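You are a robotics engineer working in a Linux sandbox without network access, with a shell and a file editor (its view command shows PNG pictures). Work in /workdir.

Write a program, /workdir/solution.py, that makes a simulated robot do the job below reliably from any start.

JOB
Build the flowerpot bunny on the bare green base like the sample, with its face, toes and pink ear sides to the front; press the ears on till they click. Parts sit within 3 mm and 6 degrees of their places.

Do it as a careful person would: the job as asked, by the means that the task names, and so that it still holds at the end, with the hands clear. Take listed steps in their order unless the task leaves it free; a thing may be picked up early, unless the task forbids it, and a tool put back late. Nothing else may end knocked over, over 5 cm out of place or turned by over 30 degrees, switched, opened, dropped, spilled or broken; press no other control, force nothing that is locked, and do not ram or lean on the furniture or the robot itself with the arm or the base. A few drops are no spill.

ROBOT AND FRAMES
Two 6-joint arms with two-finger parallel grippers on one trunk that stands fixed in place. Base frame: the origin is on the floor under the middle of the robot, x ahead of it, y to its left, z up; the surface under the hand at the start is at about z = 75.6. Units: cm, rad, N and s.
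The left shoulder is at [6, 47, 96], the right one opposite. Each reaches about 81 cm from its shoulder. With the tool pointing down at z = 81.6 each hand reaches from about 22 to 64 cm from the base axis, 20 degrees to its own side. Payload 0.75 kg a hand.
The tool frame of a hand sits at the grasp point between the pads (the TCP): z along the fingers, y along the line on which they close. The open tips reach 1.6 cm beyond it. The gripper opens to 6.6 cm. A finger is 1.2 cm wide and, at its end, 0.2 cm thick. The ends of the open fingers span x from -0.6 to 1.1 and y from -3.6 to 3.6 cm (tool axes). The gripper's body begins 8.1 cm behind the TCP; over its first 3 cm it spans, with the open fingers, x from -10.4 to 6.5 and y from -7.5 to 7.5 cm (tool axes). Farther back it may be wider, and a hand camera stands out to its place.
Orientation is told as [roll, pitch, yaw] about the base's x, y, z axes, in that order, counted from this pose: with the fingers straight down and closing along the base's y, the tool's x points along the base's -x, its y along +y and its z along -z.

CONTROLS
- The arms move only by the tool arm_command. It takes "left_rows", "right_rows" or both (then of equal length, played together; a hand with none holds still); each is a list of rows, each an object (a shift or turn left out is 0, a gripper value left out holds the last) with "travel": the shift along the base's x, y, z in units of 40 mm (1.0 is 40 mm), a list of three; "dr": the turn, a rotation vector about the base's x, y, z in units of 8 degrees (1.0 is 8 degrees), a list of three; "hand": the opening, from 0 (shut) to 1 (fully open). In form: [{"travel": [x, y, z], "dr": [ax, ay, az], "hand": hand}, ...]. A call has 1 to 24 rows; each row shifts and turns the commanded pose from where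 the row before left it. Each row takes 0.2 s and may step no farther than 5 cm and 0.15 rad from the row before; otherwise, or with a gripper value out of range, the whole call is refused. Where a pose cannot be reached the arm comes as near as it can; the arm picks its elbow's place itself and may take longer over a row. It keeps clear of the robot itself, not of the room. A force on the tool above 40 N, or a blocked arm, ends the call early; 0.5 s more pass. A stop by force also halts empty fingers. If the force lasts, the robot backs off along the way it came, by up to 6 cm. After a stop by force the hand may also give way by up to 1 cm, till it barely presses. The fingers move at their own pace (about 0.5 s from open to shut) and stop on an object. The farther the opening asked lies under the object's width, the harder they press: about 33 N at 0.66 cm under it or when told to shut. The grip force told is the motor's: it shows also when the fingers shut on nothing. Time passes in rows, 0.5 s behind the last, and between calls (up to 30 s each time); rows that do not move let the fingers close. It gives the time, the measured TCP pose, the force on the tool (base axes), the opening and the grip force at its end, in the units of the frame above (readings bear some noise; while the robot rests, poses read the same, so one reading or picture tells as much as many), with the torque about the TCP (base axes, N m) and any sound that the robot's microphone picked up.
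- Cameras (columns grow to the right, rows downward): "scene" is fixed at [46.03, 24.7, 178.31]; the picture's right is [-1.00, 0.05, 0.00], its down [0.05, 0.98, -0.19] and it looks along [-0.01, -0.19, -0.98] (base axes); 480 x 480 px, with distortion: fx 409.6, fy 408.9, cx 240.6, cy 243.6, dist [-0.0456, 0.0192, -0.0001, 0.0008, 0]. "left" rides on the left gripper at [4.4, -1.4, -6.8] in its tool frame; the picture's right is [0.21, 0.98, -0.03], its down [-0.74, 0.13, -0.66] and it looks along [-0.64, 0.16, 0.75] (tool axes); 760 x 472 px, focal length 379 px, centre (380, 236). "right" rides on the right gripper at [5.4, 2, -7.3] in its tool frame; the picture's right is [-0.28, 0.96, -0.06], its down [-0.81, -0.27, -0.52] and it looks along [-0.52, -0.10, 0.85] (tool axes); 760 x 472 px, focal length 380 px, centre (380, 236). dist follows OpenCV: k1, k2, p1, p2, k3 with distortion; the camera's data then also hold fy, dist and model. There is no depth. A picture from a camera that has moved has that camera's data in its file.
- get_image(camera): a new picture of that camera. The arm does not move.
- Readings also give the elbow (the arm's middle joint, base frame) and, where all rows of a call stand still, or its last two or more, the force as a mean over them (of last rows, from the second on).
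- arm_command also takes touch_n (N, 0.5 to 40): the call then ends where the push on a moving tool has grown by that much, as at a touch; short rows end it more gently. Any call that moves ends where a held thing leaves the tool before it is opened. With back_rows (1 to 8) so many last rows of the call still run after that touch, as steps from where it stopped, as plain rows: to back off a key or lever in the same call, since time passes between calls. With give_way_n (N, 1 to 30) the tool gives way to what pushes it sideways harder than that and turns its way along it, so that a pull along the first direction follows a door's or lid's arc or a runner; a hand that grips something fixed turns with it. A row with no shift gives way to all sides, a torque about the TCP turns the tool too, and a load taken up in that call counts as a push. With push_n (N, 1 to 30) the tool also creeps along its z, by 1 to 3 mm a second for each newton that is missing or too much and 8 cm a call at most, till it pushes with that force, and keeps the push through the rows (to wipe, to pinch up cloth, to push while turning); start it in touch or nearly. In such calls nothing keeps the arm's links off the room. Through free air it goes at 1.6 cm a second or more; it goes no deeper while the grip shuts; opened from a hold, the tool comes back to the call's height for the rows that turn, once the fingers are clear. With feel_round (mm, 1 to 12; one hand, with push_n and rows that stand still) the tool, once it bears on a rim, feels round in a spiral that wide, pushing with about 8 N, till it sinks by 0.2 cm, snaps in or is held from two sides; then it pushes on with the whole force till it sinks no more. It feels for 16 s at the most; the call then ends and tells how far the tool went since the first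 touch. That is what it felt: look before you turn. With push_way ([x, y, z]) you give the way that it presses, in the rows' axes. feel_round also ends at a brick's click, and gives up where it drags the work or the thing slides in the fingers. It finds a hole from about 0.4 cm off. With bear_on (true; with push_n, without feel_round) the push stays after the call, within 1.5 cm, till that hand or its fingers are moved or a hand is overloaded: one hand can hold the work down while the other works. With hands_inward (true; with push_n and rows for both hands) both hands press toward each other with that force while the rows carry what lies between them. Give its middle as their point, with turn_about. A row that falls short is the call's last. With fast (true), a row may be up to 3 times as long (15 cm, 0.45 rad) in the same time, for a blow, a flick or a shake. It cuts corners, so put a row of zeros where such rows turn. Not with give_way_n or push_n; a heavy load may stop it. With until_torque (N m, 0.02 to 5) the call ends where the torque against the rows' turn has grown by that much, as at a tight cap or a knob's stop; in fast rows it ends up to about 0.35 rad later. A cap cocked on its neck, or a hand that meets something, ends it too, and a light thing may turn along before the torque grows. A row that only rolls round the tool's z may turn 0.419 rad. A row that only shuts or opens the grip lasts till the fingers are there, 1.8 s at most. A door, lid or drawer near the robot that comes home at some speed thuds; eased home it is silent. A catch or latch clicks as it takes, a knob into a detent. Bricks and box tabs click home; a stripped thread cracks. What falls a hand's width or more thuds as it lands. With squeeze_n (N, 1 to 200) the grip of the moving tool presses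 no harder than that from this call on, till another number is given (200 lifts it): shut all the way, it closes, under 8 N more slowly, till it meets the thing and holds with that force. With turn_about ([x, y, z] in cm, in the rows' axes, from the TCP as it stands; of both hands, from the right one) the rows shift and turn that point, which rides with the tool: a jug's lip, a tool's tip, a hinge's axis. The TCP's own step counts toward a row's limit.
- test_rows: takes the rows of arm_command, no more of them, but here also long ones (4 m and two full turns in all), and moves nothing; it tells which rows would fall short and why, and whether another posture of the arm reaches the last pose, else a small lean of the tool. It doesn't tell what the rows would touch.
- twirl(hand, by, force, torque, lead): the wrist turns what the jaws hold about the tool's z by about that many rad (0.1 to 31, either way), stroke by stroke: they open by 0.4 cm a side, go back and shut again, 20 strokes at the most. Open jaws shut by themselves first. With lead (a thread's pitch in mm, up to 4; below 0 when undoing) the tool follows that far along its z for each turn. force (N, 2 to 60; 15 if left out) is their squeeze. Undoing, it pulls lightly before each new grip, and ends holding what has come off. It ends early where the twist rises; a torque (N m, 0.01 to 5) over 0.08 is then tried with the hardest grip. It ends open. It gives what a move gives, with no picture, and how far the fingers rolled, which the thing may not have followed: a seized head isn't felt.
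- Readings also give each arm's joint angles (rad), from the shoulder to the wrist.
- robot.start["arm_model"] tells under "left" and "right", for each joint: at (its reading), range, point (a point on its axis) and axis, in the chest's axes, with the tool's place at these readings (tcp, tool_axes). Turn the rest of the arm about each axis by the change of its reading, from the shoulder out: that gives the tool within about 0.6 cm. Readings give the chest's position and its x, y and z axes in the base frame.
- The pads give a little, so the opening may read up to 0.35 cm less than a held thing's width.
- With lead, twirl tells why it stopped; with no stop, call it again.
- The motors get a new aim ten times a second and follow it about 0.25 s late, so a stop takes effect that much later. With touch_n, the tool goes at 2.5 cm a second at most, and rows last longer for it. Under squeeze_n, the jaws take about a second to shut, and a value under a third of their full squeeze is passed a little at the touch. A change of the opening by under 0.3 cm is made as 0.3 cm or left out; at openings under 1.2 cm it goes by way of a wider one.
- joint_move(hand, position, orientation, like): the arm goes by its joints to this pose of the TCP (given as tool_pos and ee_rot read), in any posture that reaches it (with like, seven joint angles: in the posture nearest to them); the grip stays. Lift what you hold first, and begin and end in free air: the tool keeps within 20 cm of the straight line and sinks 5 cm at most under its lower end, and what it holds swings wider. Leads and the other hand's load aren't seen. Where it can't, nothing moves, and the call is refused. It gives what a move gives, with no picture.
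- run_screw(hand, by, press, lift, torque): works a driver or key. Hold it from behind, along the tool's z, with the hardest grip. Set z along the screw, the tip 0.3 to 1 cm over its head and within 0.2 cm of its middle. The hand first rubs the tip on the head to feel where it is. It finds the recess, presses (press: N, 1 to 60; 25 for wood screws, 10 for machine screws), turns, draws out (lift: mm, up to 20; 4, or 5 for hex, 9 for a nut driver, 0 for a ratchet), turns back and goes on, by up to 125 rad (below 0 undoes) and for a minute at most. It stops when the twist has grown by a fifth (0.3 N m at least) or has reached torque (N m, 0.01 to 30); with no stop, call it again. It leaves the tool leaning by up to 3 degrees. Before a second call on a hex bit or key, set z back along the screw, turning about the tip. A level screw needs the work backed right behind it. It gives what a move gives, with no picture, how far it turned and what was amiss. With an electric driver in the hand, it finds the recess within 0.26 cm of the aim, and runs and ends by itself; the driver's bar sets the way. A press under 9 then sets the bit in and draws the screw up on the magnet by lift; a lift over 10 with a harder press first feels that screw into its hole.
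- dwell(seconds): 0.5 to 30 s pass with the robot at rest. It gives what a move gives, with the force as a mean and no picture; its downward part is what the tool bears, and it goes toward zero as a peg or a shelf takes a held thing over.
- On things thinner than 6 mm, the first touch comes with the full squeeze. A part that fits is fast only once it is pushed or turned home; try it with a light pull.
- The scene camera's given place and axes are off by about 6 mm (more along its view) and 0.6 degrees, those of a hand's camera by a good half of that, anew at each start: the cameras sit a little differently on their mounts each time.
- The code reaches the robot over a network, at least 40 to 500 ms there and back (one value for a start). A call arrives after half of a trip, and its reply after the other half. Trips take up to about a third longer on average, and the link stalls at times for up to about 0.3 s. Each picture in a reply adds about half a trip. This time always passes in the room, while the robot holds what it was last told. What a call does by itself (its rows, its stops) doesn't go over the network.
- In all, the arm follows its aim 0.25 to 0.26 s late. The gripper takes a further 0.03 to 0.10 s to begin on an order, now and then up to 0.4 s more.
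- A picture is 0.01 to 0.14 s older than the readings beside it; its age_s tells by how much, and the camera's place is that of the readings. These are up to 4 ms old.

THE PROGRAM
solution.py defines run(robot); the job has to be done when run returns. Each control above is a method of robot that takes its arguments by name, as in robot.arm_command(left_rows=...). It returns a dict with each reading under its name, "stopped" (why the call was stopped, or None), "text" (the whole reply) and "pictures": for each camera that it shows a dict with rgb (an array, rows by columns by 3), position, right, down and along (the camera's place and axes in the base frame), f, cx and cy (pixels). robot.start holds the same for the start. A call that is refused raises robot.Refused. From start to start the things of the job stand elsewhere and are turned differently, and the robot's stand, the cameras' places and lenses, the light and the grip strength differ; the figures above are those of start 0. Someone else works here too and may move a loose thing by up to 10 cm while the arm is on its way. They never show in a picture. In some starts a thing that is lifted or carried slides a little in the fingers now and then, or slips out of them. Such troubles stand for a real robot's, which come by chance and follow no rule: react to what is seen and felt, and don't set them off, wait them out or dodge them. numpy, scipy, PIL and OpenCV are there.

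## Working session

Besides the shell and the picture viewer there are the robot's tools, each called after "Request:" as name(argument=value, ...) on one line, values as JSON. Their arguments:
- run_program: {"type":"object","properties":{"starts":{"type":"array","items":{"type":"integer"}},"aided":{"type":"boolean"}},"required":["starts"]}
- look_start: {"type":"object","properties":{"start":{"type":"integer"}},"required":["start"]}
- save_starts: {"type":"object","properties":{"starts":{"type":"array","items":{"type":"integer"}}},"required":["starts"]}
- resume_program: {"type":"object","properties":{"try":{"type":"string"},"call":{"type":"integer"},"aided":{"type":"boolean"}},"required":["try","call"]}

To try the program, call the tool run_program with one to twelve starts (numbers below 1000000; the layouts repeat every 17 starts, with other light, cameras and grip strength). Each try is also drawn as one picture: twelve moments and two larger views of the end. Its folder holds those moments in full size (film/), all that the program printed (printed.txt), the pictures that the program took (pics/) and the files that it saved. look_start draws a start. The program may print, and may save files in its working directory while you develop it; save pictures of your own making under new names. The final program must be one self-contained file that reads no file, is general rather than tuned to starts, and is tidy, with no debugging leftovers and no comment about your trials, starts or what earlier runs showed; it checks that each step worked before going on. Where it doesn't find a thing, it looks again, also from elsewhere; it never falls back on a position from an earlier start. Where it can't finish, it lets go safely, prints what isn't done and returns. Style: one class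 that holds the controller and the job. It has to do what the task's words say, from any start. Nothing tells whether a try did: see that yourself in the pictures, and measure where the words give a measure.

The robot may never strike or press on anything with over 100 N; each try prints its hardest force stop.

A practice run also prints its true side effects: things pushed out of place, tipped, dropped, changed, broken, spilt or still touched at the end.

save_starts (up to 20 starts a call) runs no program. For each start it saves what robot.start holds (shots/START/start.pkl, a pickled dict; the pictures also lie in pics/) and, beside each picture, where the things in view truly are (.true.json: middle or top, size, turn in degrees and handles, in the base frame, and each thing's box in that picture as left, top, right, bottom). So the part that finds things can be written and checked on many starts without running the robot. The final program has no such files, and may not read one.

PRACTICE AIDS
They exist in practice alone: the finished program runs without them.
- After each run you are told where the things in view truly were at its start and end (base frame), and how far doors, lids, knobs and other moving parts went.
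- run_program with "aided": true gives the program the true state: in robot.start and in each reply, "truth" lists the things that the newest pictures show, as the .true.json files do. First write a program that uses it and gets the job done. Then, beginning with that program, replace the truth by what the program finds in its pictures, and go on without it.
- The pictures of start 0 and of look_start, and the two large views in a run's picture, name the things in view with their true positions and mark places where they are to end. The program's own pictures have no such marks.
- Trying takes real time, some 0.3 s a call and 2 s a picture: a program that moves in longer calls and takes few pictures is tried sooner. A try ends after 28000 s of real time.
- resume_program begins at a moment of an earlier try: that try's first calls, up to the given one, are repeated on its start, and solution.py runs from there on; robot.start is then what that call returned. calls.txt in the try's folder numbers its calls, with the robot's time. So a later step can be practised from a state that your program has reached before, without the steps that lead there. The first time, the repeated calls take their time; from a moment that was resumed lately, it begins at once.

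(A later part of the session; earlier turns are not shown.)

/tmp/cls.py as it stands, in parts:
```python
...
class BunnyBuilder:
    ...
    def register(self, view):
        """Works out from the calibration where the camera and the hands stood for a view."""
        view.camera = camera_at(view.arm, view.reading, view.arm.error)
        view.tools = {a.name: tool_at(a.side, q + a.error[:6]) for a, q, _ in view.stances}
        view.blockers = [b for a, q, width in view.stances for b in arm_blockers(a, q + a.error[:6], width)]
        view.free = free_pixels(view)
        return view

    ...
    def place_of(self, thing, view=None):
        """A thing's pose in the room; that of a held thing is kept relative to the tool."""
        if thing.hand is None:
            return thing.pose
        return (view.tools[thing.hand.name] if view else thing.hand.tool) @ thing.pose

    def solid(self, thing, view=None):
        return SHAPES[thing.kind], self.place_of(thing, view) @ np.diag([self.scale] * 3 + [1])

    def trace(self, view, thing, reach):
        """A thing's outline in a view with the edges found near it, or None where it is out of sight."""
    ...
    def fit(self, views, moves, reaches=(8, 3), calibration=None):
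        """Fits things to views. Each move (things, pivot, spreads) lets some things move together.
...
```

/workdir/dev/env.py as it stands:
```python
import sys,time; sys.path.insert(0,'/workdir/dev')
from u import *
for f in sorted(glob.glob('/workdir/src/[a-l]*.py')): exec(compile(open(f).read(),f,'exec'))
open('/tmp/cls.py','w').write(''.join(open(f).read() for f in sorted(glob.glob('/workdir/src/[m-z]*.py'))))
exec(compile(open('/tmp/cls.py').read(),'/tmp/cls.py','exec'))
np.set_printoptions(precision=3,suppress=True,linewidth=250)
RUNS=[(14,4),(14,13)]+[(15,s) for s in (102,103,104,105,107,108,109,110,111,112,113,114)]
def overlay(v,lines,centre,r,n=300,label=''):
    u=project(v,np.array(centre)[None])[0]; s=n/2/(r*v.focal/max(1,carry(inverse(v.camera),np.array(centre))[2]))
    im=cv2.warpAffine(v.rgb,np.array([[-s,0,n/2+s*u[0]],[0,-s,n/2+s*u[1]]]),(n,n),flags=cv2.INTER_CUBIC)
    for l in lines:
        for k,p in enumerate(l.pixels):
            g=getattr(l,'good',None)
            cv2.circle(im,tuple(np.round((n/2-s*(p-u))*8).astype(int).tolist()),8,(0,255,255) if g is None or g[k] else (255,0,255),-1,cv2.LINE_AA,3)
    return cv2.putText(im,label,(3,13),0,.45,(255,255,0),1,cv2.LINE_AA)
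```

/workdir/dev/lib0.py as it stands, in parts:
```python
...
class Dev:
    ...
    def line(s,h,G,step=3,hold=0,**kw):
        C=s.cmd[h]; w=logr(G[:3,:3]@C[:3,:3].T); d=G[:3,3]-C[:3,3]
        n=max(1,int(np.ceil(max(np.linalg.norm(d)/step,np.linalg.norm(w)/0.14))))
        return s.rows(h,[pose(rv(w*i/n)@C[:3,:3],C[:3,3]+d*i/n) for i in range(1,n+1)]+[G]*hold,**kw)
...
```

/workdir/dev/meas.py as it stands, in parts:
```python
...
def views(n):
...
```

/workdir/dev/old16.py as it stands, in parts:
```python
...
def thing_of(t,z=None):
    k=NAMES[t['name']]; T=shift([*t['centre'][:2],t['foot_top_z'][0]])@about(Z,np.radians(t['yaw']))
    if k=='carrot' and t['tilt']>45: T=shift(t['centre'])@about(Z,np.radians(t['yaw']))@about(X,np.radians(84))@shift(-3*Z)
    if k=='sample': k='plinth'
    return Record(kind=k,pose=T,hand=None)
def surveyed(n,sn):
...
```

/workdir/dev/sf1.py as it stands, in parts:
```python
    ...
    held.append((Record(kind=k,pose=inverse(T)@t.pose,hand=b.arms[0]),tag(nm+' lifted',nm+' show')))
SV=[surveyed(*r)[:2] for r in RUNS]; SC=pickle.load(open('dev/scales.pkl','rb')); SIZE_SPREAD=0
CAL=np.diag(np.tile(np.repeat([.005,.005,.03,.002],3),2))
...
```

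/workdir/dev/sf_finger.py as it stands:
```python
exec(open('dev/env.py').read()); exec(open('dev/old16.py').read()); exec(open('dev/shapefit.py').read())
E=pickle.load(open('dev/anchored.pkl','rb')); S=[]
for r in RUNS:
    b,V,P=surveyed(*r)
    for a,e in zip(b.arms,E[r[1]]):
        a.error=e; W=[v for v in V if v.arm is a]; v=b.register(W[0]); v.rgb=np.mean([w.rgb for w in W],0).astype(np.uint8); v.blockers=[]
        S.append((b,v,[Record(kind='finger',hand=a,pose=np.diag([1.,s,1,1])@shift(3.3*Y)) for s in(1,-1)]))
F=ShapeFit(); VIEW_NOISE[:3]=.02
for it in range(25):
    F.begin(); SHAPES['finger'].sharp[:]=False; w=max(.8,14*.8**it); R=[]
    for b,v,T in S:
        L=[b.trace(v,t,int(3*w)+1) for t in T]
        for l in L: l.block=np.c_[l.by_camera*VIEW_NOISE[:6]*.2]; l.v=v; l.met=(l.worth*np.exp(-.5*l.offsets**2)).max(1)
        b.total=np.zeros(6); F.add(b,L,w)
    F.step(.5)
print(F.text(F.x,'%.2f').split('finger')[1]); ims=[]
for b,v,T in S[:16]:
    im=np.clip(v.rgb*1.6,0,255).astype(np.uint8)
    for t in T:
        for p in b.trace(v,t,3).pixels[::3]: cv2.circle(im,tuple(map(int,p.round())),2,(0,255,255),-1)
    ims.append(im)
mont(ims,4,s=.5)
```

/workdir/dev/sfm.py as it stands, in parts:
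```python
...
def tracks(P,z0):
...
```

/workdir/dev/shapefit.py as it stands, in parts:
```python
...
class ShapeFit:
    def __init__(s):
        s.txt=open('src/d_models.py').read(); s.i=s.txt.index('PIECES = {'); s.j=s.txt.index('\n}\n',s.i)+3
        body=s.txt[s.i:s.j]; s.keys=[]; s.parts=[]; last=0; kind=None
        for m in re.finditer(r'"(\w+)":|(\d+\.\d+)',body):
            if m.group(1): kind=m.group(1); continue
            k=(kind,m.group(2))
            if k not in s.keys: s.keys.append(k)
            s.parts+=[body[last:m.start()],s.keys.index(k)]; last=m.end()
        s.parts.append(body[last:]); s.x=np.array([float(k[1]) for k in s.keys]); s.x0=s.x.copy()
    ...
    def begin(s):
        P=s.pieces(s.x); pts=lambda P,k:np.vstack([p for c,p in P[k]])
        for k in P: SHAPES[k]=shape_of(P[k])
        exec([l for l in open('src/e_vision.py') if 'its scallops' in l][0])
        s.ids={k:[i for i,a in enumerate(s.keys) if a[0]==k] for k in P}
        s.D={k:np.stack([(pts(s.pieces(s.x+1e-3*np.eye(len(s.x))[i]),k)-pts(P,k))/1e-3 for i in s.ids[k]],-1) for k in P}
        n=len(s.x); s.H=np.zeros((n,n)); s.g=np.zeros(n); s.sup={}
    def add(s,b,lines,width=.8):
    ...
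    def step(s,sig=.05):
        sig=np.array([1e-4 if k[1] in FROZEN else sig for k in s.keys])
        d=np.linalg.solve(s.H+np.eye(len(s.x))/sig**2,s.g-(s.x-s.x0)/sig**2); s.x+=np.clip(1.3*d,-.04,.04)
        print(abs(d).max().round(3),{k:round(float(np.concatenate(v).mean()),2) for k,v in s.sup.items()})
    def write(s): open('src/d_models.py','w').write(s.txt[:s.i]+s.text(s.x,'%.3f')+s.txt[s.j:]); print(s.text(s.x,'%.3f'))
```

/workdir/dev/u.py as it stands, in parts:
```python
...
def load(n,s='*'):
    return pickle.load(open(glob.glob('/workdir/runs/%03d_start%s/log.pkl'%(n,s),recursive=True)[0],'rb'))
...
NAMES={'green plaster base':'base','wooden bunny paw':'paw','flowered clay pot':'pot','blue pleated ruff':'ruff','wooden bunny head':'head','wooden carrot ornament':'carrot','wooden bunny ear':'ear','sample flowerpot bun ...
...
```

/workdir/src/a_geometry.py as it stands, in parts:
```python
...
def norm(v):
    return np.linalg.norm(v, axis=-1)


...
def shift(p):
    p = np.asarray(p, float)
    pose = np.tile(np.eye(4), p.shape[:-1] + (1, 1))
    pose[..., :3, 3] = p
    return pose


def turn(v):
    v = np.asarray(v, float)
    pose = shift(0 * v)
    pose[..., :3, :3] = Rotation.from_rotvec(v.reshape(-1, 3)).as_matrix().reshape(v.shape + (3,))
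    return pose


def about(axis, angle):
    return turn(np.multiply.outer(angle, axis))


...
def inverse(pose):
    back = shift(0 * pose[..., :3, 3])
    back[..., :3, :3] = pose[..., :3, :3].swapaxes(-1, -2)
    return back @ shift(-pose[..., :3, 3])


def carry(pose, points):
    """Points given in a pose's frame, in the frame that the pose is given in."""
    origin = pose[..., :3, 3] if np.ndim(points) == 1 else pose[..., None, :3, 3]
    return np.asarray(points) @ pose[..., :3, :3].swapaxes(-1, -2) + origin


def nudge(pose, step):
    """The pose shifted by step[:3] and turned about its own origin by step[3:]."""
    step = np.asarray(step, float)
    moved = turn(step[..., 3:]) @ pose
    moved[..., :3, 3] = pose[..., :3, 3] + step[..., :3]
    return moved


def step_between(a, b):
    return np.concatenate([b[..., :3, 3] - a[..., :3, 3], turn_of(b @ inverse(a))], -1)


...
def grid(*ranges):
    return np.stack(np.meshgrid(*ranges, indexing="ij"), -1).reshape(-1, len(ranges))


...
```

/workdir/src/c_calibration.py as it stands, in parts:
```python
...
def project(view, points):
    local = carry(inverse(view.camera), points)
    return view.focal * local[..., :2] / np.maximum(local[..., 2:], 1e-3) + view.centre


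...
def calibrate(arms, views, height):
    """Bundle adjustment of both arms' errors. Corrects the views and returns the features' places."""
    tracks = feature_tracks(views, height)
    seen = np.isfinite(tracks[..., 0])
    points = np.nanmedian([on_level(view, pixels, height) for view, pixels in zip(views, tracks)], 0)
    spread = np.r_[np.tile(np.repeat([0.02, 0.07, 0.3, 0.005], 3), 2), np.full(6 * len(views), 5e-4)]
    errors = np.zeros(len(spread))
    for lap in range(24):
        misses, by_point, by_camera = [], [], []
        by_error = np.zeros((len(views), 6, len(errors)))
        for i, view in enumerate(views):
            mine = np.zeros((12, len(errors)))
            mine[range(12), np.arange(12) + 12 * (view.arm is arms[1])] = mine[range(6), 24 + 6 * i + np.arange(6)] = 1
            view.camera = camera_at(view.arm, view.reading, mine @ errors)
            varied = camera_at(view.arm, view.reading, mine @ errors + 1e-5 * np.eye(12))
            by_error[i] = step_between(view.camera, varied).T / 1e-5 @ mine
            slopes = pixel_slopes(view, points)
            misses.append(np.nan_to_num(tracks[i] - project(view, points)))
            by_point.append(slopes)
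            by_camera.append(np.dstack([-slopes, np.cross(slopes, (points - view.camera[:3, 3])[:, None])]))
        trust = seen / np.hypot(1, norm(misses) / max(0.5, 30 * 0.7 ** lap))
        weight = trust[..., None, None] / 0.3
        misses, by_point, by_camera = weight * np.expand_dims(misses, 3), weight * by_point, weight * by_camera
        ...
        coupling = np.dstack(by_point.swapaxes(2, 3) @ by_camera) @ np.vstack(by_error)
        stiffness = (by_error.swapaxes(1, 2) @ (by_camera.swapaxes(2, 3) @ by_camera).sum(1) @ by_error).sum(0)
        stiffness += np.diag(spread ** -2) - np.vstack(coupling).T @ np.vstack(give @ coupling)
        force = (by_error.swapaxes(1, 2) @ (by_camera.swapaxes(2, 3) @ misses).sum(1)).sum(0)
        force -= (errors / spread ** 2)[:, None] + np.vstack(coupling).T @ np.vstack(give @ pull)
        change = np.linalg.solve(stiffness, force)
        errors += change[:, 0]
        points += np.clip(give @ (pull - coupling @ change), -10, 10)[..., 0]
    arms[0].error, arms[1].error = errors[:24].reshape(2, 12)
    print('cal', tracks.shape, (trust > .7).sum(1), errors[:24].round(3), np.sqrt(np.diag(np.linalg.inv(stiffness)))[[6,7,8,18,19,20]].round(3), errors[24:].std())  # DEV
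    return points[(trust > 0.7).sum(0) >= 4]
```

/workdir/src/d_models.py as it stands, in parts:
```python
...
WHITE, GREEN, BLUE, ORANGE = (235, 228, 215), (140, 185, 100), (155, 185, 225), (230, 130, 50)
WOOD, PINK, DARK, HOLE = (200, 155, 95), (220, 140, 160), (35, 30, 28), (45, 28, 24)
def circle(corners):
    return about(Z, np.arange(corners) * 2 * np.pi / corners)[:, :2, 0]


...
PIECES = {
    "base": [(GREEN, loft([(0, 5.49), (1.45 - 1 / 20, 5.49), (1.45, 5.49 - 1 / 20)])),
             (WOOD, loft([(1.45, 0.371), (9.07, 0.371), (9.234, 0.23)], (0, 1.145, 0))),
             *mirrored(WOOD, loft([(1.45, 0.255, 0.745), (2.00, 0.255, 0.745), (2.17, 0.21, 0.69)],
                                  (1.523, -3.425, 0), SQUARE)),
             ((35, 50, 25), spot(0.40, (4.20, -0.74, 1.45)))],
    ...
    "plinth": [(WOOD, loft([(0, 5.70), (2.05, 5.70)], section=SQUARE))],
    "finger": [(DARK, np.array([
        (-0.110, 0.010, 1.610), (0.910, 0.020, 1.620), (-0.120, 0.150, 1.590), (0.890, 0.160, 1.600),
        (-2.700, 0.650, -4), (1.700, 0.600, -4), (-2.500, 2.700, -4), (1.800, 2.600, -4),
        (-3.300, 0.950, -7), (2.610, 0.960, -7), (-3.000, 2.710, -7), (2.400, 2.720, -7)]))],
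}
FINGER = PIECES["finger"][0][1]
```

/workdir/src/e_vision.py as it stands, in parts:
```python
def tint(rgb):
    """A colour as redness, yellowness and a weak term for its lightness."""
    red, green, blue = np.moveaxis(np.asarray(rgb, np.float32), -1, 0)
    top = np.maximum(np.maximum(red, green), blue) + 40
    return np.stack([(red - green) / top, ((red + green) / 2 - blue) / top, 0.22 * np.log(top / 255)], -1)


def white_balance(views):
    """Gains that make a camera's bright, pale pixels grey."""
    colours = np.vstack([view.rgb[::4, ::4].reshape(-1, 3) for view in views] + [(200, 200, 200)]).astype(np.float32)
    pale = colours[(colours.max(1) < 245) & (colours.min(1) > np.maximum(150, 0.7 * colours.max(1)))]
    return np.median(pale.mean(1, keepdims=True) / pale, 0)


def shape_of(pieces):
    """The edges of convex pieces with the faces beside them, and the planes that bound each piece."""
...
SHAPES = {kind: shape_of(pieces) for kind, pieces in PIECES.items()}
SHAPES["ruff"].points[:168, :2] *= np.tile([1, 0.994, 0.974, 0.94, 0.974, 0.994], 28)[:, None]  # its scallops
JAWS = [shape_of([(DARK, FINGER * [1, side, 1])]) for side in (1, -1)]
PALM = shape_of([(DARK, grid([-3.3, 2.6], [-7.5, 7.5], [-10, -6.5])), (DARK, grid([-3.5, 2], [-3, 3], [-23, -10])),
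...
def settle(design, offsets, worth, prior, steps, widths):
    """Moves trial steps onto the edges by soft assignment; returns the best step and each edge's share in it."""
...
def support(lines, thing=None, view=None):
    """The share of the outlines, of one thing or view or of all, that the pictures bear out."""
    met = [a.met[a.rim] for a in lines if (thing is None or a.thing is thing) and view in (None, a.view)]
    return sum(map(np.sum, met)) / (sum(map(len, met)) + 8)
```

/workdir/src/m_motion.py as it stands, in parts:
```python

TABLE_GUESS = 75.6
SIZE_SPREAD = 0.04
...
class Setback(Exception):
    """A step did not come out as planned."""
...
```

View /workdir/v/a.png

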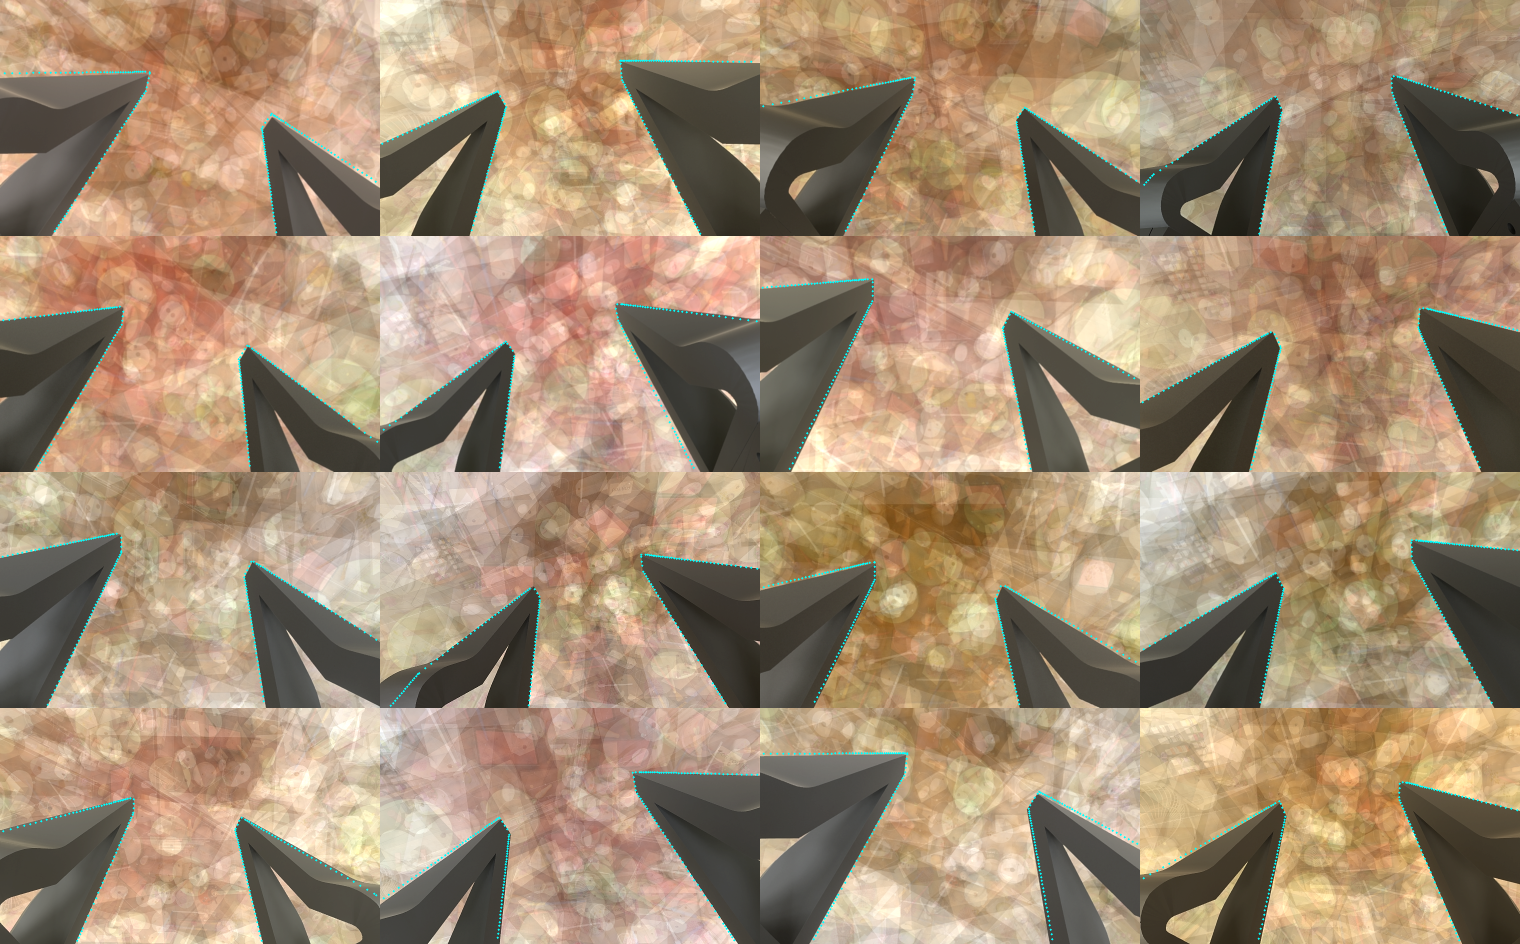

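```bash
cd /workdir && python3 - <<'E'
p='src/d_models.py'; s=open(p).read()
s=s[:s.index('    "finger"')]+'''    "finger": [(DARK, np.array([
        (-0.16, 0.01, 1.66), (0.85, 0.01, 1.66), (-0.16, 0.20, 1.66), (0.85, 0.20, 1.66),
        (-2.00, 0.45, -4), (1.70, 0.45, -4), (-2.30, 2.20, -4), (1.96, 2.69, -4)]))],
}
FINGER = PIECES["finger"][0][1]

'''
open(p,'w').write(s)
p='dev/sf_finger.py'; s=open(p).read()
s=s[:s.index('F=ShapeFit')]+'''pickle.dump(0,open('/tmp/x','wb'))
F=ShapeFit(); SP=np.array([.02]*3+[.0006]*3)
for b,v,T in S: v.c0=v.camera; v.u=np.zeros(6); v.blockers=[(shape_of([(DARK,grid([-4,3.],[-9,9],[-9,-3.]))]),v.tools[v.arm.name],0)]
for it in range(40):
    F.begin(); SHAPES['finger'].sharp[:]=False; w=max(.7,8*.8**it); R=[]
    for b,v,T in S:
        for k in range(2):
            v.camera=nudge(v.c0,v.u*SP); L=[b.trace(v,t,int(3*w)+1) for t in T]
            for l in L: l.block=l.by_camera*SP; l.v=v; l.met=(l.worth*np.exp(-l.offsets**2)).max(1)
            if k==0: v.u+=settle(*[np.vstack([getattr(l,a) for l in L]) for a in('block','offsets','worth')],v.u,np.zeros((1,6)),[w]*3)[0]
        b.total=v.u; F.add(b,L,w); R.append(np.r_[v.tools[v.arm.name][:3,:3].T@(v.u*SP)[:3],(v.u*SP)[3:],support(L),np.median(abs(np.concatenate([l.offsets[:,0] for l in L])))])
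    F.step(.3)
R=np.array(R); print(R.mean(0),R.std(0),abs(R).max(0))
'''+s[s.index('print(F.text'):]
open(p,'w').write(s)
E
python3 dev/sf_finger.py | tail -8
```

```text
Traceback (most recent call last):
  File "/workdir/dev/sf_finger.py", line 16, in <module>
    for l in L: l.block=l.by_camera*SP; l.v=v; l.met=(l.worth*np.exp(-l.offsets**2)).max(1)
                        ^^^^^^^^^^^
AttributeError: 'NoneType' object has no attribute 'by_camera'
```

```bash
cd /workdir && python3 - <<'E'
p='dev/sf_finger.py'; s=open(p).read()
s=s.replace("; v.blockers=[(shape_of([(DARK,grid([-4,3.],[-9,9],[-9,-3.]))]),v.tools[v.arm.name],0)]","")
s=s.replace("for l in L: l.block","for l in L: l.worth*=(carry(inverse(v.tools[v.arm.name]),l.points)[:,2:]>-3); l.block")
open(p,'w').write(s)
E
python3 dev/sf_finger.py | tail -8
```

```text
Traceback (most recent call last):
  File "/workdir/dev/sf_finger.py", line 18, in <module>
    b.total=v.u; F.add(b,L,w); R.append(np.r_[v.tools[v.arm.name][:3,:3].T@(v.u*SP)[:3],(v.u*SP)[3:],support(L),np.median(abs(np.concatenate([l.offsets[:,0] for l in L])))])
                                                                                                     ~~~~~~~^^^
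  File "/workdir/src/e_vision.py", line 153, in support
    met = [a.met[a.rim] for a in lines if (thing is None or a.thing is thing) and view in (None, a.view)]
                                                                                                 ^^^^^^
AttributeError: 'types.SimpleNamespace' object has no attribute 'view'
```

```bash
cd /workdir && sed -i 's/l.v=v; l.met/l.v=v; l.view=0; l.met/' dev/sf_finger.py && python3 dev/sf_finger.py | tail -8
```

```text
0.0 {'finger': 0.63}
0.0 {'finger': 0.63}
[ 0.    -0.009 -0.     0.    -0.    -0.     0.632  0.217] [0.039 0.026 0.068 0.001 0.001 0.002 0.109 0.087] [0.076 0.053 0.166 0.002 0.002 0.005 0.882 0.454]
": [(DARK, np.array([
        (-0.18, 0.01, 1.66), (0.81, 0.01, 1.66), (-0.18, 0.20, 1.66), (0.81, 0.20, 1.66),
        (-2.20, 0.56, -4), (1.70, 0.56, -4), (-2.30, 2.20, -4), (1.94, 2.70, -4)]))],
}
```

```bash
cd /workdir && python3 - <<'E'
p='src/d_models.py'; s=open(p).read()
s=s[:s.index('    "finger"')]+'''}
FLOOR, DOWEL = 1.46, np.array([0, 1.145, 0])
SEATS = [("paw", (1.523, -3.425, FLOOR)), ("paw", (-1.523, -3.425, FLOOR)), ("carrot", (4.2, -0.74, 0.42)),
         ("pot", DOWEL + FLOOR * Z), ("ruff", DOWEL + 6.41 * Z), ("head", DOWEL + 7.28 * Z),
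         ("ear", DOWEL + (1, 0, 11.1)), ("ear", DOWEL + (-1, 0, 11.1))]
PIECES["sample"] = PIECES["plinth"] + [(colour, points + at + 2.15 * Z) for kind, at in [("base", 0), *SEATS]
                                       for colour, points in PIECES[kind][:2]]
FINGER = np.array([(-0.18, 0.01, 1.66), (0.81, 0.01, 1.66), (-0.18, 0.2, 1.66), (0.81, 0.2, 1.66),
                   (-2.557, 0.657, -5), (1.857, 0.657, -5), (-2.67, 2.55, -5), (2.14, 3.142, -5)])
PIECES["jaws"] = [(DARK, (FINGER + 3.3 * Y) * [1, side, 1]) for side in (1, -1)]

# The ways in which a thing can lie, as turns from upright; the usual way comes first.
RESTS = {"base": [0 * X], "sample": [0 * X], "holder": [0 * X], "ruff": [0 * X], "carrot": [1.48 * X],
         "paw": [0 * X, np.pi * Y, np.pi / 2 * Y, -np.pi / 2 * Y], "pot": [0 * X, np.pi * X, 1.79 * X],
         "ear": [0 * X, np.pi / 2 * X, -np.pi / 2 * X, np.pi / 2 * Y, -np.pi / 2 * Y],
         "head": [0 * X, *[angle * np.r_[way, 0] for angle in (1.2, 1.8, 2.4) for way in circle(8)]]}
# How many turns about its own axis leave a thing's outline much the same.
LOOKALIKES = {"base": 24, "sample": 12, "holder": 1, "ruff": 3, "carrot": 1, "paw": 2, "pot": 1, "ear": 2, "head": 16}

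'''
open(p,'w').write(s)
p='src/e_vision.py'; s=open(p).read()
s=s.replace("JAWS = [shape_of([(DARK, FINGER * [1, side, 1])]) for side in (1, -1)]","JAWS = [shape_of([(DARK, points * [1, side, 1]) for points in (FINGER, grid([-3.3, 2.5], [0.8, 3], [-7, -4.8]))])\n        for side in (1, -1)]")
s+='''
def evidence(lines):
    return sum((line.met[line.rim] - 0.15).sum() for line in lines)


# ---------------------------------------------------------------- finding things

CELL = 0.4
PALETTE = [WHITE, GREEN, BLUE, ORANGE, WOOD]


def colour_volume(views, low, high):
    """For each cell of a box, the share of the views that see each colour there; the table's comes last."""
    ranges = [np.arange(a, b, CELL) for a, b in zip(low, high)]
    cells = grid(*ranges)
    votes = np.zeros((len(cells), len(PALETTE) + 2), np.float32)
    for view in views:
        tints = tint(cv2.GaussianBlur(view.rgb, (0, 0), 1.0) * view.arm.balance)
        like = [np.exp(-22 * ((tints - tint(colour)) ** 2).sum(2)) for colour in PALETTE]
        like += [(tints[..., 0] > 0.08) & (tints[..., 0] - 1.5 * tints[..., 2] > 0.33), view.free]
        like = np.pad(np.dstack(like) * view.free[..., None], ((1, 1), (1, 1), (0, 0)))
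        column, row = np.clip(project(view, cells) + 1.5, 0, np.array(like.shape[1::-1]) - 1).astype(int).T
        votes += like[row, column]
    return Record(low=np.array(low), shares=(votes[:, :-1] / (votes[:, -1:] + 0.7)).reshape(*map(len, ranges), -1))


def depth_outside(shape, points):
    return np.min([(points @ hull.planes[:, :3].T + hull.planes[:, 3]).max(1) for hull in shape.hulls], 0)


def resting(kind, rest, scale):
    """The pose of a thing that lies over the origin, on the plane z = 0."""
    points = carry(turn(rest), SHAPES[kind].points * scale)
    return shift(-np.r_[(points.min(0) + points.max(0))[:2] / 2, points[:, 2].min()]) @ turn(rest)


def likely_poses(volume, kind, starts, scale, allowed):
    """Shifted and turned copies of the start poses that the kind's colours fill and do not surround, best first."""
    shape = SHAPES[kind]
    probes = np.random.default_rng(0).uniform(shape.points.min(0) - 1.5, shape.points.max(0) + 1.5, (3000, 3))
    main = int(kind == "sample")
    shares = volume.shares[..., PALETTE.index(PIECES[kind][main][0])]
    inner = probes[depth_outside(Record(hulls=shape.hulls[main:main + 2]), probes) < 0][:60] * scale
    outer = probes[abs(depth_outside(shape, probes) - 0.9) < 0.4] * scale

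    def share_at(points):
        return ndimage.map_coordinates(shares, ((points - volume.low) / CELL).T, order=0, mode="nearest").T

    places = np.argwhere(shares[..., :1] > -1) * CELL + volume.low * [1, 1, 0]
    found = []
    for start in starts:
        near = places[share_at(places + carry(start, inner.mean(0))) > 0.15]
        near = near[allowed(near + carry(start, inner.mean(0))), None]
        for pose in about(Z, np.arange(16) * np.pi / 8) @ start:
            body, halo = carry(pose, inner), carry(pose, outer)
            halo = halo[(halo[:, 2] > body[:, 2].min()) & (halo[:, 2] < body[:, 2].max() + 2)][:90]
            score = share_at(near + body).mean(1) - share_at(near + halo).mean(1)
            found += [(score[i], shift(near[i, 0]) @ pose) for i in np.argsort(-score)[:150]]
    best = []
    for score, pose in sorted(found, key=lambda pair: -pair[0]):
        if score > 0.05 and len(best) < 10 and all(norm(carry(pose - other, inner)).mean() > 1.5 for other in best):
            best.append(pose)
    return best

'''
open(p,'w').write(s)
p='src/c_calibration.py'; s=open(p).read()
s=s.replace("[0.02, 0.07, 0.3, 0.005]","[0.02, 0.07, 0.02, 0.005]")
s=s.replace("view.reading, mine @ errors)","view.reading, view.arm.error + mine @ errors)").replace("view.reading, mine @ errors + 1e-5","view.reading, view.arm.error + mine @ errors + 1e-5")
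i=s.index("    arms[0].error, arms[1].error =")
s=s[:i]+'''    for arm, change in zip(arms, errors[:24].reshape(2, 12)):
        arm.error = arm.error + change
    levels = points[((trust > 0.7).sum(0) >= 3) & (abs(points[:, 2] - height) < 3), 2]
    if len(levels) < 20:
        raise Setback("the pictures of the table do not match up")
    company = (abs(levels[:, None] - levels) < 0.15).sum(1)
    print('cal', tracks.shape[1], errors[[6,7,8,18,19,20]].round(3), errors[24:].std().round(5))  # DEV
    return levels[company.argmax()], np.linalg.cholesky(np.linalg.inv(stiffness)[:24, :24])

'''
s=s.replace('''"""Bundle adjustment of both arms' errors. Corrects the views and returns the features' places."""''','''"""Bundle adjustment of both arms' errors. Returns the table's height and a root of the errors' covariance."""''')
open(p,'w').write(s)
E
cat > src/o_survey.py <<'E'
    def best_views(self, views, point, count):
        """The views that show a point from nearest."""
        def shows(view):
            column, row = project(view, point).astype(int)
            return 15 < column < view.free.shape[1] - 15 and 15 < row < len(view.free) - 15 and view.free[row, column]
        return sorted(filter(shows, views), key=lambda view: norm(view.camera[:3, 3] - point))[:count]

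    def middle_of(self, thing):
        points = SHAPES[thing.kind].hulls[0].points if thing.kind in ("base", "sample") else SHAPES[thing.kind].points
        return carry(self.place_of(thing), (points.min(0) + points.max(0)) / 2 * self.scale)

    def sliding(self, thing, spread, swing, rise=0.03, tilt=0.003):
        return [thing], shift(self.middle_of(thing)), [spread, spread, rise, tilt, tilt, swing]

    def face(self, thing, views, rise=0.03):
        """Tries the turns about its own axis that leave a thing's outline alike, and keeps the best."""
        count, first, trials = LOOKALIKES[thing.kind], thing.pose, []
        for angle in np.arange(count) * 2 * np.pi / count:
            thing.pose = first @ about(Z, angle)
            lines = self.fit(views, [self.sliding(thing, 0.1, 0.15, rise)], (4, 3))
            trials.append((evidence(lines), thing.pose, lines))
        _, thing.pose, lines = max(trials, key=lambda trial: trial[0])
        return lines

    def find(self, kind, views, volume, starts, wanted=1, rise=0.03):
        """New things of a kind that the views bear out, none of them inside a thing already known."""
        def allowed(points):
            depths = [depth_outside(SHAPES[t.kind], carry(np.linalg.inv(self.solid(t)[1]), points)) for t in self.things]
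            return np.min([*depths, np.ones(len(points))], 0) > 0.25

        trials = []
        for pose in likely_poses(volume, kind, starts, self.scale, allowed):
            thing = Record(kind=kind, pose=pose, hand=None, seat=None)
            near = self.best_views(views, self.middle_of(thing), 8)
            if len(near) >= 2:
                trials.append((support(self.fit(near, [self.sliding(thing, 0.3, 0.2, rise)], (10, 4))), thing, near))
        found = []
        for merit, thing, near in sorted(trials, key=lambda trial: -trial[0]):
            if len(found) < wanted and merit > 0.2 and allowed(self.middle_of(thing)[None]):
                thing.merit = support(self.face(thing, near, rise))
                if thing.merit > 0.25:
                    found.append(thing)
                    self.things.append(thing)
        print('find', kind, [round(t.merit, 2) for t in found], 'others', [round(m, 2) for m, t, _ in trials if allowed(self.middle_of(t)[None]) and m > .15])  # DEV
        return found

    def seat_camera(self, arm, views):
        """Finds how a camera sits on its bracket from the fingers, which stay sharp in the mean of its pictures."""
        arm.balance = white_balance(views)
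        view = Record(**vars(views[0]))
        view.rgb, view.blockers = np.mean([view.rgb for view in views], 0).astype(np.uint8), []
        jaws = Record(kind="jaws", pose=np.eye(4), hand=arm)
        l = self.fit([view], [([jaws], view.camera, [0.3] * 3 + [0.002] * 3)], (70, 40, 15, 5, 3))
        arm.error[6:] = step_between(arm.bracket, inverse(jaws.pose) @ nudge(arm.bracket, arm.error[6:]))
        print('jaws', round(support(l), 2), arm.error[6:].round(3))  # DEV

    def take_stock(self, views):
        """Calibrates the arms on the survey's views and finds the things in them."""
        self.things, self.scale = [], 1.0
        for arm in self.arms:
            self.seat_camera(arm, [view for view in views if view.arm is arm])
        self.table, self.doubt = calibrate(self.arms, [self.register(view) for view in views], self.table)
        self.scale = 1.02
        for kinds, rise in ((["sample", "base", "holder"], 0.3), (["pot", "head", "ruff", "carrot", "paw", "ear"], 0.1)):
            volume = colour_volume([self.register(view) for view in views], (*AREA[0], self.table + 0.3),
                                   (*AREA[1], self.table + 8))
            for kind in kinds:
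                self.find(kind, views, volume, self.lying(kind)[:1], 1 + (kind in ("paw", "ear")), rise)
            self.level(views)
        self.volume = volume  # DEV

    def lying(self, kind):
        """The poses over the origin in which a thing may lie; ears may also stand on the holder."""
        heights = [self.table + HOLDER_TOP * self.scale] * (kind == "ear") + [self.table]
        return [shift(z * Z) @ resting(kind, rest, self.scale) for rest in RESTS[kind] for z in heights]

    def level(self, views):
        """Refines calibration, scale and table height with all things resting on one level table."""
        for reaches in ((4, 4, 3), (3, 2)):
            for thing in self.things:
                thing.pose[2, 3] = self.lying(thing.kind)[0][2, 3]
            moves = [self.sliding(t, 0.2, 0.05, *((0.05, 0.01) if t.kind in ("ear", "carrot") else (0, 0)))
                     for t in self.things]
            self.fit(views, moves + [(self.things, np.eye(4), 0.3 * np.eye(6)[2])], reaches, self.doubt)
            self.table = self.things[0].pose[2, 3]
        for view in views:
            self.register(view)

E
sed -i 's/^TABLE_GUESS = 75.6/TABLE_GUESS = 75.6\nAREA = (22, -58), (74, 52)\nHOLDER_TOP = 1.55/' src/m_motion.py
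cat > dev/t_find.py <<'E'
exec(open('dev/env.py').read()); exec(open('dev/old16.py').read())
np.set_printoptions(legacy='1.25'); SC=pickle.load(open('dev/scales.pkl','rb'))
for r in eval(sys.argv[1]):
    b,V,P=surveyed(*r)
    for a in b.arms: a.error=np.zeros(12)
    V=[b.register(v) for v in V]; t0=time.time(); b.take_stock(V); o=[]; D=[]
    for t in [thing_of(t) for t in b.robot.start['truth'] if t['name'] in NAMES]:
        k=t.kind.replace('plinth','sample'); d=min([step_between(t.pose,x.pose) for x in b.things if x.kind==k]+[np.full(6,99)],key=lambda d:norm(d[:3]))
        if k!='carrot': D.append(d[:3])
        o.append('%s %.2f/%.0f'%(k[:3],norm(d[:3]),np.degrees(d[5])*(k not in('pot','ruff','holder'))))
    print('==',r[1],'t %.0f'%(time.time()-t0),'scale %.3f'%(b.scale/SC[r[1]%17]),np.median(D,0).round(2),np.std(D,0).round(2),*o,flush=True)
    pickle.dump((b,V),open(f'/tmp/stock_{r[1]}.pkl','wb'))
E
export OMP_NUM_THREADS=1 OPENBLAS_NUM_THREADS=1; (python3 dev/t_find.py "RUNS[0:1]" > /tmp/0.txt 2>&1 & python3 dev/t_find.py "RUNS[1:2]" > /tmp/1.txt 2>&1; wait); cat /tmp/0.txt /tmp/1.txt | tr -s ' '
```

```text
jaws 0.84 [-0.222 -0.284 -0.126 -0. 0.003 -0.001]
jaws 0.85 [-0.762 0.097 0.027 -0.001 -0.001 -0.003]
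cal 572 [ 0.013 -0.006 -0.043 -0.028 -0.022 0.001] 0.00029
find sample [] others []
find base [0.65] others []
find holder [] others []
find pot [0.55] others [0.29, 0.27, 0.3, 0.27, 0.29]
find head [0.74] others []
find ruff [0.53] others []
find carrot [0.53] others []
find paw [0.6, 0.58] others [0.16]
find ear [0.43, 0.37] others [0.16, 0.17]
== 4 t 47 scale 1.005 [ 0.6 -0.3 -0.11] [39.37 39.73 39.65] bas 0.67/-1 paw 0.66/-1 paw 0.62/-1 pot 0.74/0 ruf 0.86/0 hea 0.78/-0 car 6.28/160 ear 0.57/-0 ear 0.59/-2 sam 171.47/5672 hol 171.47/0
jaws 0.76 [ 0.085 0.09 0.258 -0.004 0.001 0.005]
jaws 0.75 [ 0.569 -0.018 -0.738 -0.004 0.002 0. ]
cal 525 [ 0.02 -0.002 -0.029 0.009 -0.007 -0.009] 0.00036
find sample [] others []
find base [0.59] others [0.16]
find holder [0.34] others [0.33, 0.33, 0.33]
find pot [0.55] others [0.27, 0.26, 0.24, 0.2, 0.25]
find head [0.72] others []
find ruff [0.59] others []
find carrot [0.71] others []
find paw [0.67, 0.63] others []
find ear [0.54, 0.5] others []
== 13 t 46 scale 1.005 [ 0.08 -0.23 0.13] [29.64 31.7 29.66] bas 0.34/0 paw 0.27/-0 paw 0.19/-0 pot 0.25/-0 ruf 0.35/0 hea 0.25/0 car 0.66/-0 ear 0.33/-0 ear 0.37/-0 hol 52.76/0 sam 171.47/5672
```

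```bash
cd /workdir && ls -la . src dev && wc -l src/*.py
```

```text
.:
total 52
drwxr-xr-x  9 agent agent 4096 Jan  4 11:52 .
drwxr-xr-x 22 root  root  4096 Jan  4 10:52 ..
drwxr-xr-x  2 agent agent 4096 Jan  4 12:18 dev
drwxr-xr-x  2 agent agent 4096 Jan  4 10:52 pics
drwxr-xr-x 29 agent agent 4096 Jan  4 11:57 runs
drwxr-xr-x 39 agent agent 4096 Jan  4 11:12 shots
-rw-r--r--  1 agent agent 8884 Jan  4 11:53 solution.py
drwxr-xr-x  2 agent agent 4096 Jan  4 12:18 src
drwxr-xr-x  3 agent agent 4096 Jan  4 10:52 start0
drwxr-xr-x  2 agent agent 4096 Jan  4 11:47 v

dev:
total 748
drwxr-xr-x 2 agent agent   4096 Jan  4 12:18 .
drwxr-xr-x 9 agent agent   4096 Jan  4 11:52 ..
-rw-r--r-- 1 agent agent   4471 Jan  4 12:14 anchored.pkl
-rw-r--r-- 1 agent agent   8247 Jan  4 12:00 cal_102.pkl
-rw-r--r-- 1 agent agent   6783 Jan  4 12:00 cal_103.pkl
-rw-r--r-- 1 agent agent   9543 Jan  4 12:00 cal_104.pkl
-rw-r--r-- 1 agent agent   7431 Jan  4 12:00 cal_105.pkl
-rw-r--r-- 1 agent agent  11368 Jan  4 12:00 cal_107.pkl
-rw-r--r-- 1 agent agent   9999 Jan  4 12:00 cal_108.pkl
-rw-r--r-- 1 agent agent   9111 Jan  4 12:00 cal_109.pkl
-rw-r--r-- 1 agent agent   8223 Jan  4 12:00 cal_110.pkl
-rw-r--r-- 1 agent agent   8031 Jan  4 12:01 cal_111.pkl
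-rw-r--r-- 1 agent agent   8871 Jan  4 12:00 cal_112.pkl
-rw-r--r-- 1 agent agent   8271 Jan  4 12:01 cal_113.pkl
-rw-r--r-- 1 agent agent   8055 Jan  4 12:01 cal_114.pkl
-rw-r--r-- 1 agent agent   8079 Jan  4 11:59 cal_13.pkl
-rw-r--r-- 1 agent agent   9231 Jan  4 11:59 cal_4.pkl
-rw-r--r-- 1 agent agent   2559 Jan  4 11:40 e1.py
-rw-r--r-- 1 agent agent    841 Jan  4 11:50 e2.py
-rw-r--r-- 1 agent agent   1066 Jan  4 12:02 env.py
-rw-r--r-- 1 agent agent   3983 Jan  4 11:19 kba.py
-rw-r--r-- 1 agent agent  54481 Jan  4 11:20 kba6.pkl
-rw-r--r-- 1 agent agent   1674 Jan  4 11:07 kfit.py
-rw-r--r-- 1 agent agent   5464 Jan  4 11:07 lib0.py
-rw-r--r-- 1 agent agent   1901 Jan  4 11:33 lib1.py
-rw-r--r-- 1 agent agent   1760 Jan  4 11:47 meas.py
-rw-r--r-- 1 agent agent   1502 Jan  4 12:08 old16.py
-rw-r--r-- 1 agent agent   2879 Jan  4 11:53 optsurvey.py
-rw-r--r-- 1 agent agent    284 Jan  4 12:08 scales.pkl
-rw-r--r-- 1 agent agent   3589 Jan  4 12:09 sf1.py
-rw-r--r-- 1 agent agent   1666 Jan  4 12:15 sf_finger.py
-rw-r--r-- 1 agent agent   5583 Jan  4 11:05 sfm.py
-rw-r--r-- 1 agent agent 162609 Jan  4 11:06 sfm4.pkl
-rw-r--r-- 1 agent agent 287137 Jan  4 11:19 sfm6.pkl
-rw-r--r-- 1 agent agent   2510 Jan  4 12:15 shapefit.py
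-rw-r--r-- 1 agent agent   1183 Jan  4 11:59 t_cal.py
-rw-r--r-- 1 agent agent    898 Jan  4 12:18 t_find.py
-rw-r--r-- 1 agent agent   2437 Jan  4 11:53 u.py
-rw-r--r-- 1 agent agent    658 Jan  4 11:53 wrap.py

src:
total 64
drwxr-xr-x 2 agent agent  4096 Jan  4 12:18 .
drwxr-xr-x 9 agent agent  4096 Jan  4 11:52 ..
-rw-r--r-- 1 agent agent  3973 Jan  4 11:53 a_geometry.py
-rw-r--r-- 1 agent agent  7042 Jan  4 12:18 c_calibration.py
-rw-r--r-- 1 agent agent  5087 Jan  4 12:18 d_models.py
-rw-r--r-- 1 agent agent 12324 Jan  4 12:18 e_vision.py
-rw-r--r-- 1 agent agent  4089 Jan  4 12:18 m_motion.py
-rw-r--r-- 1 agent agent  6106 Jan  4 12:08 n_seeing.py
-rw-r--r-- 1 agent agent  5284 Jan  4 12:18 o_survey.py
  125 src/a_geometry.py
  118 src/c_calibration.py
   90 src/d_models.py
  220 src/e_vision.py
   80 src/m_motion.py
  104 src/n_seeing.py
   88 src/o_survey.py
  825 total
```

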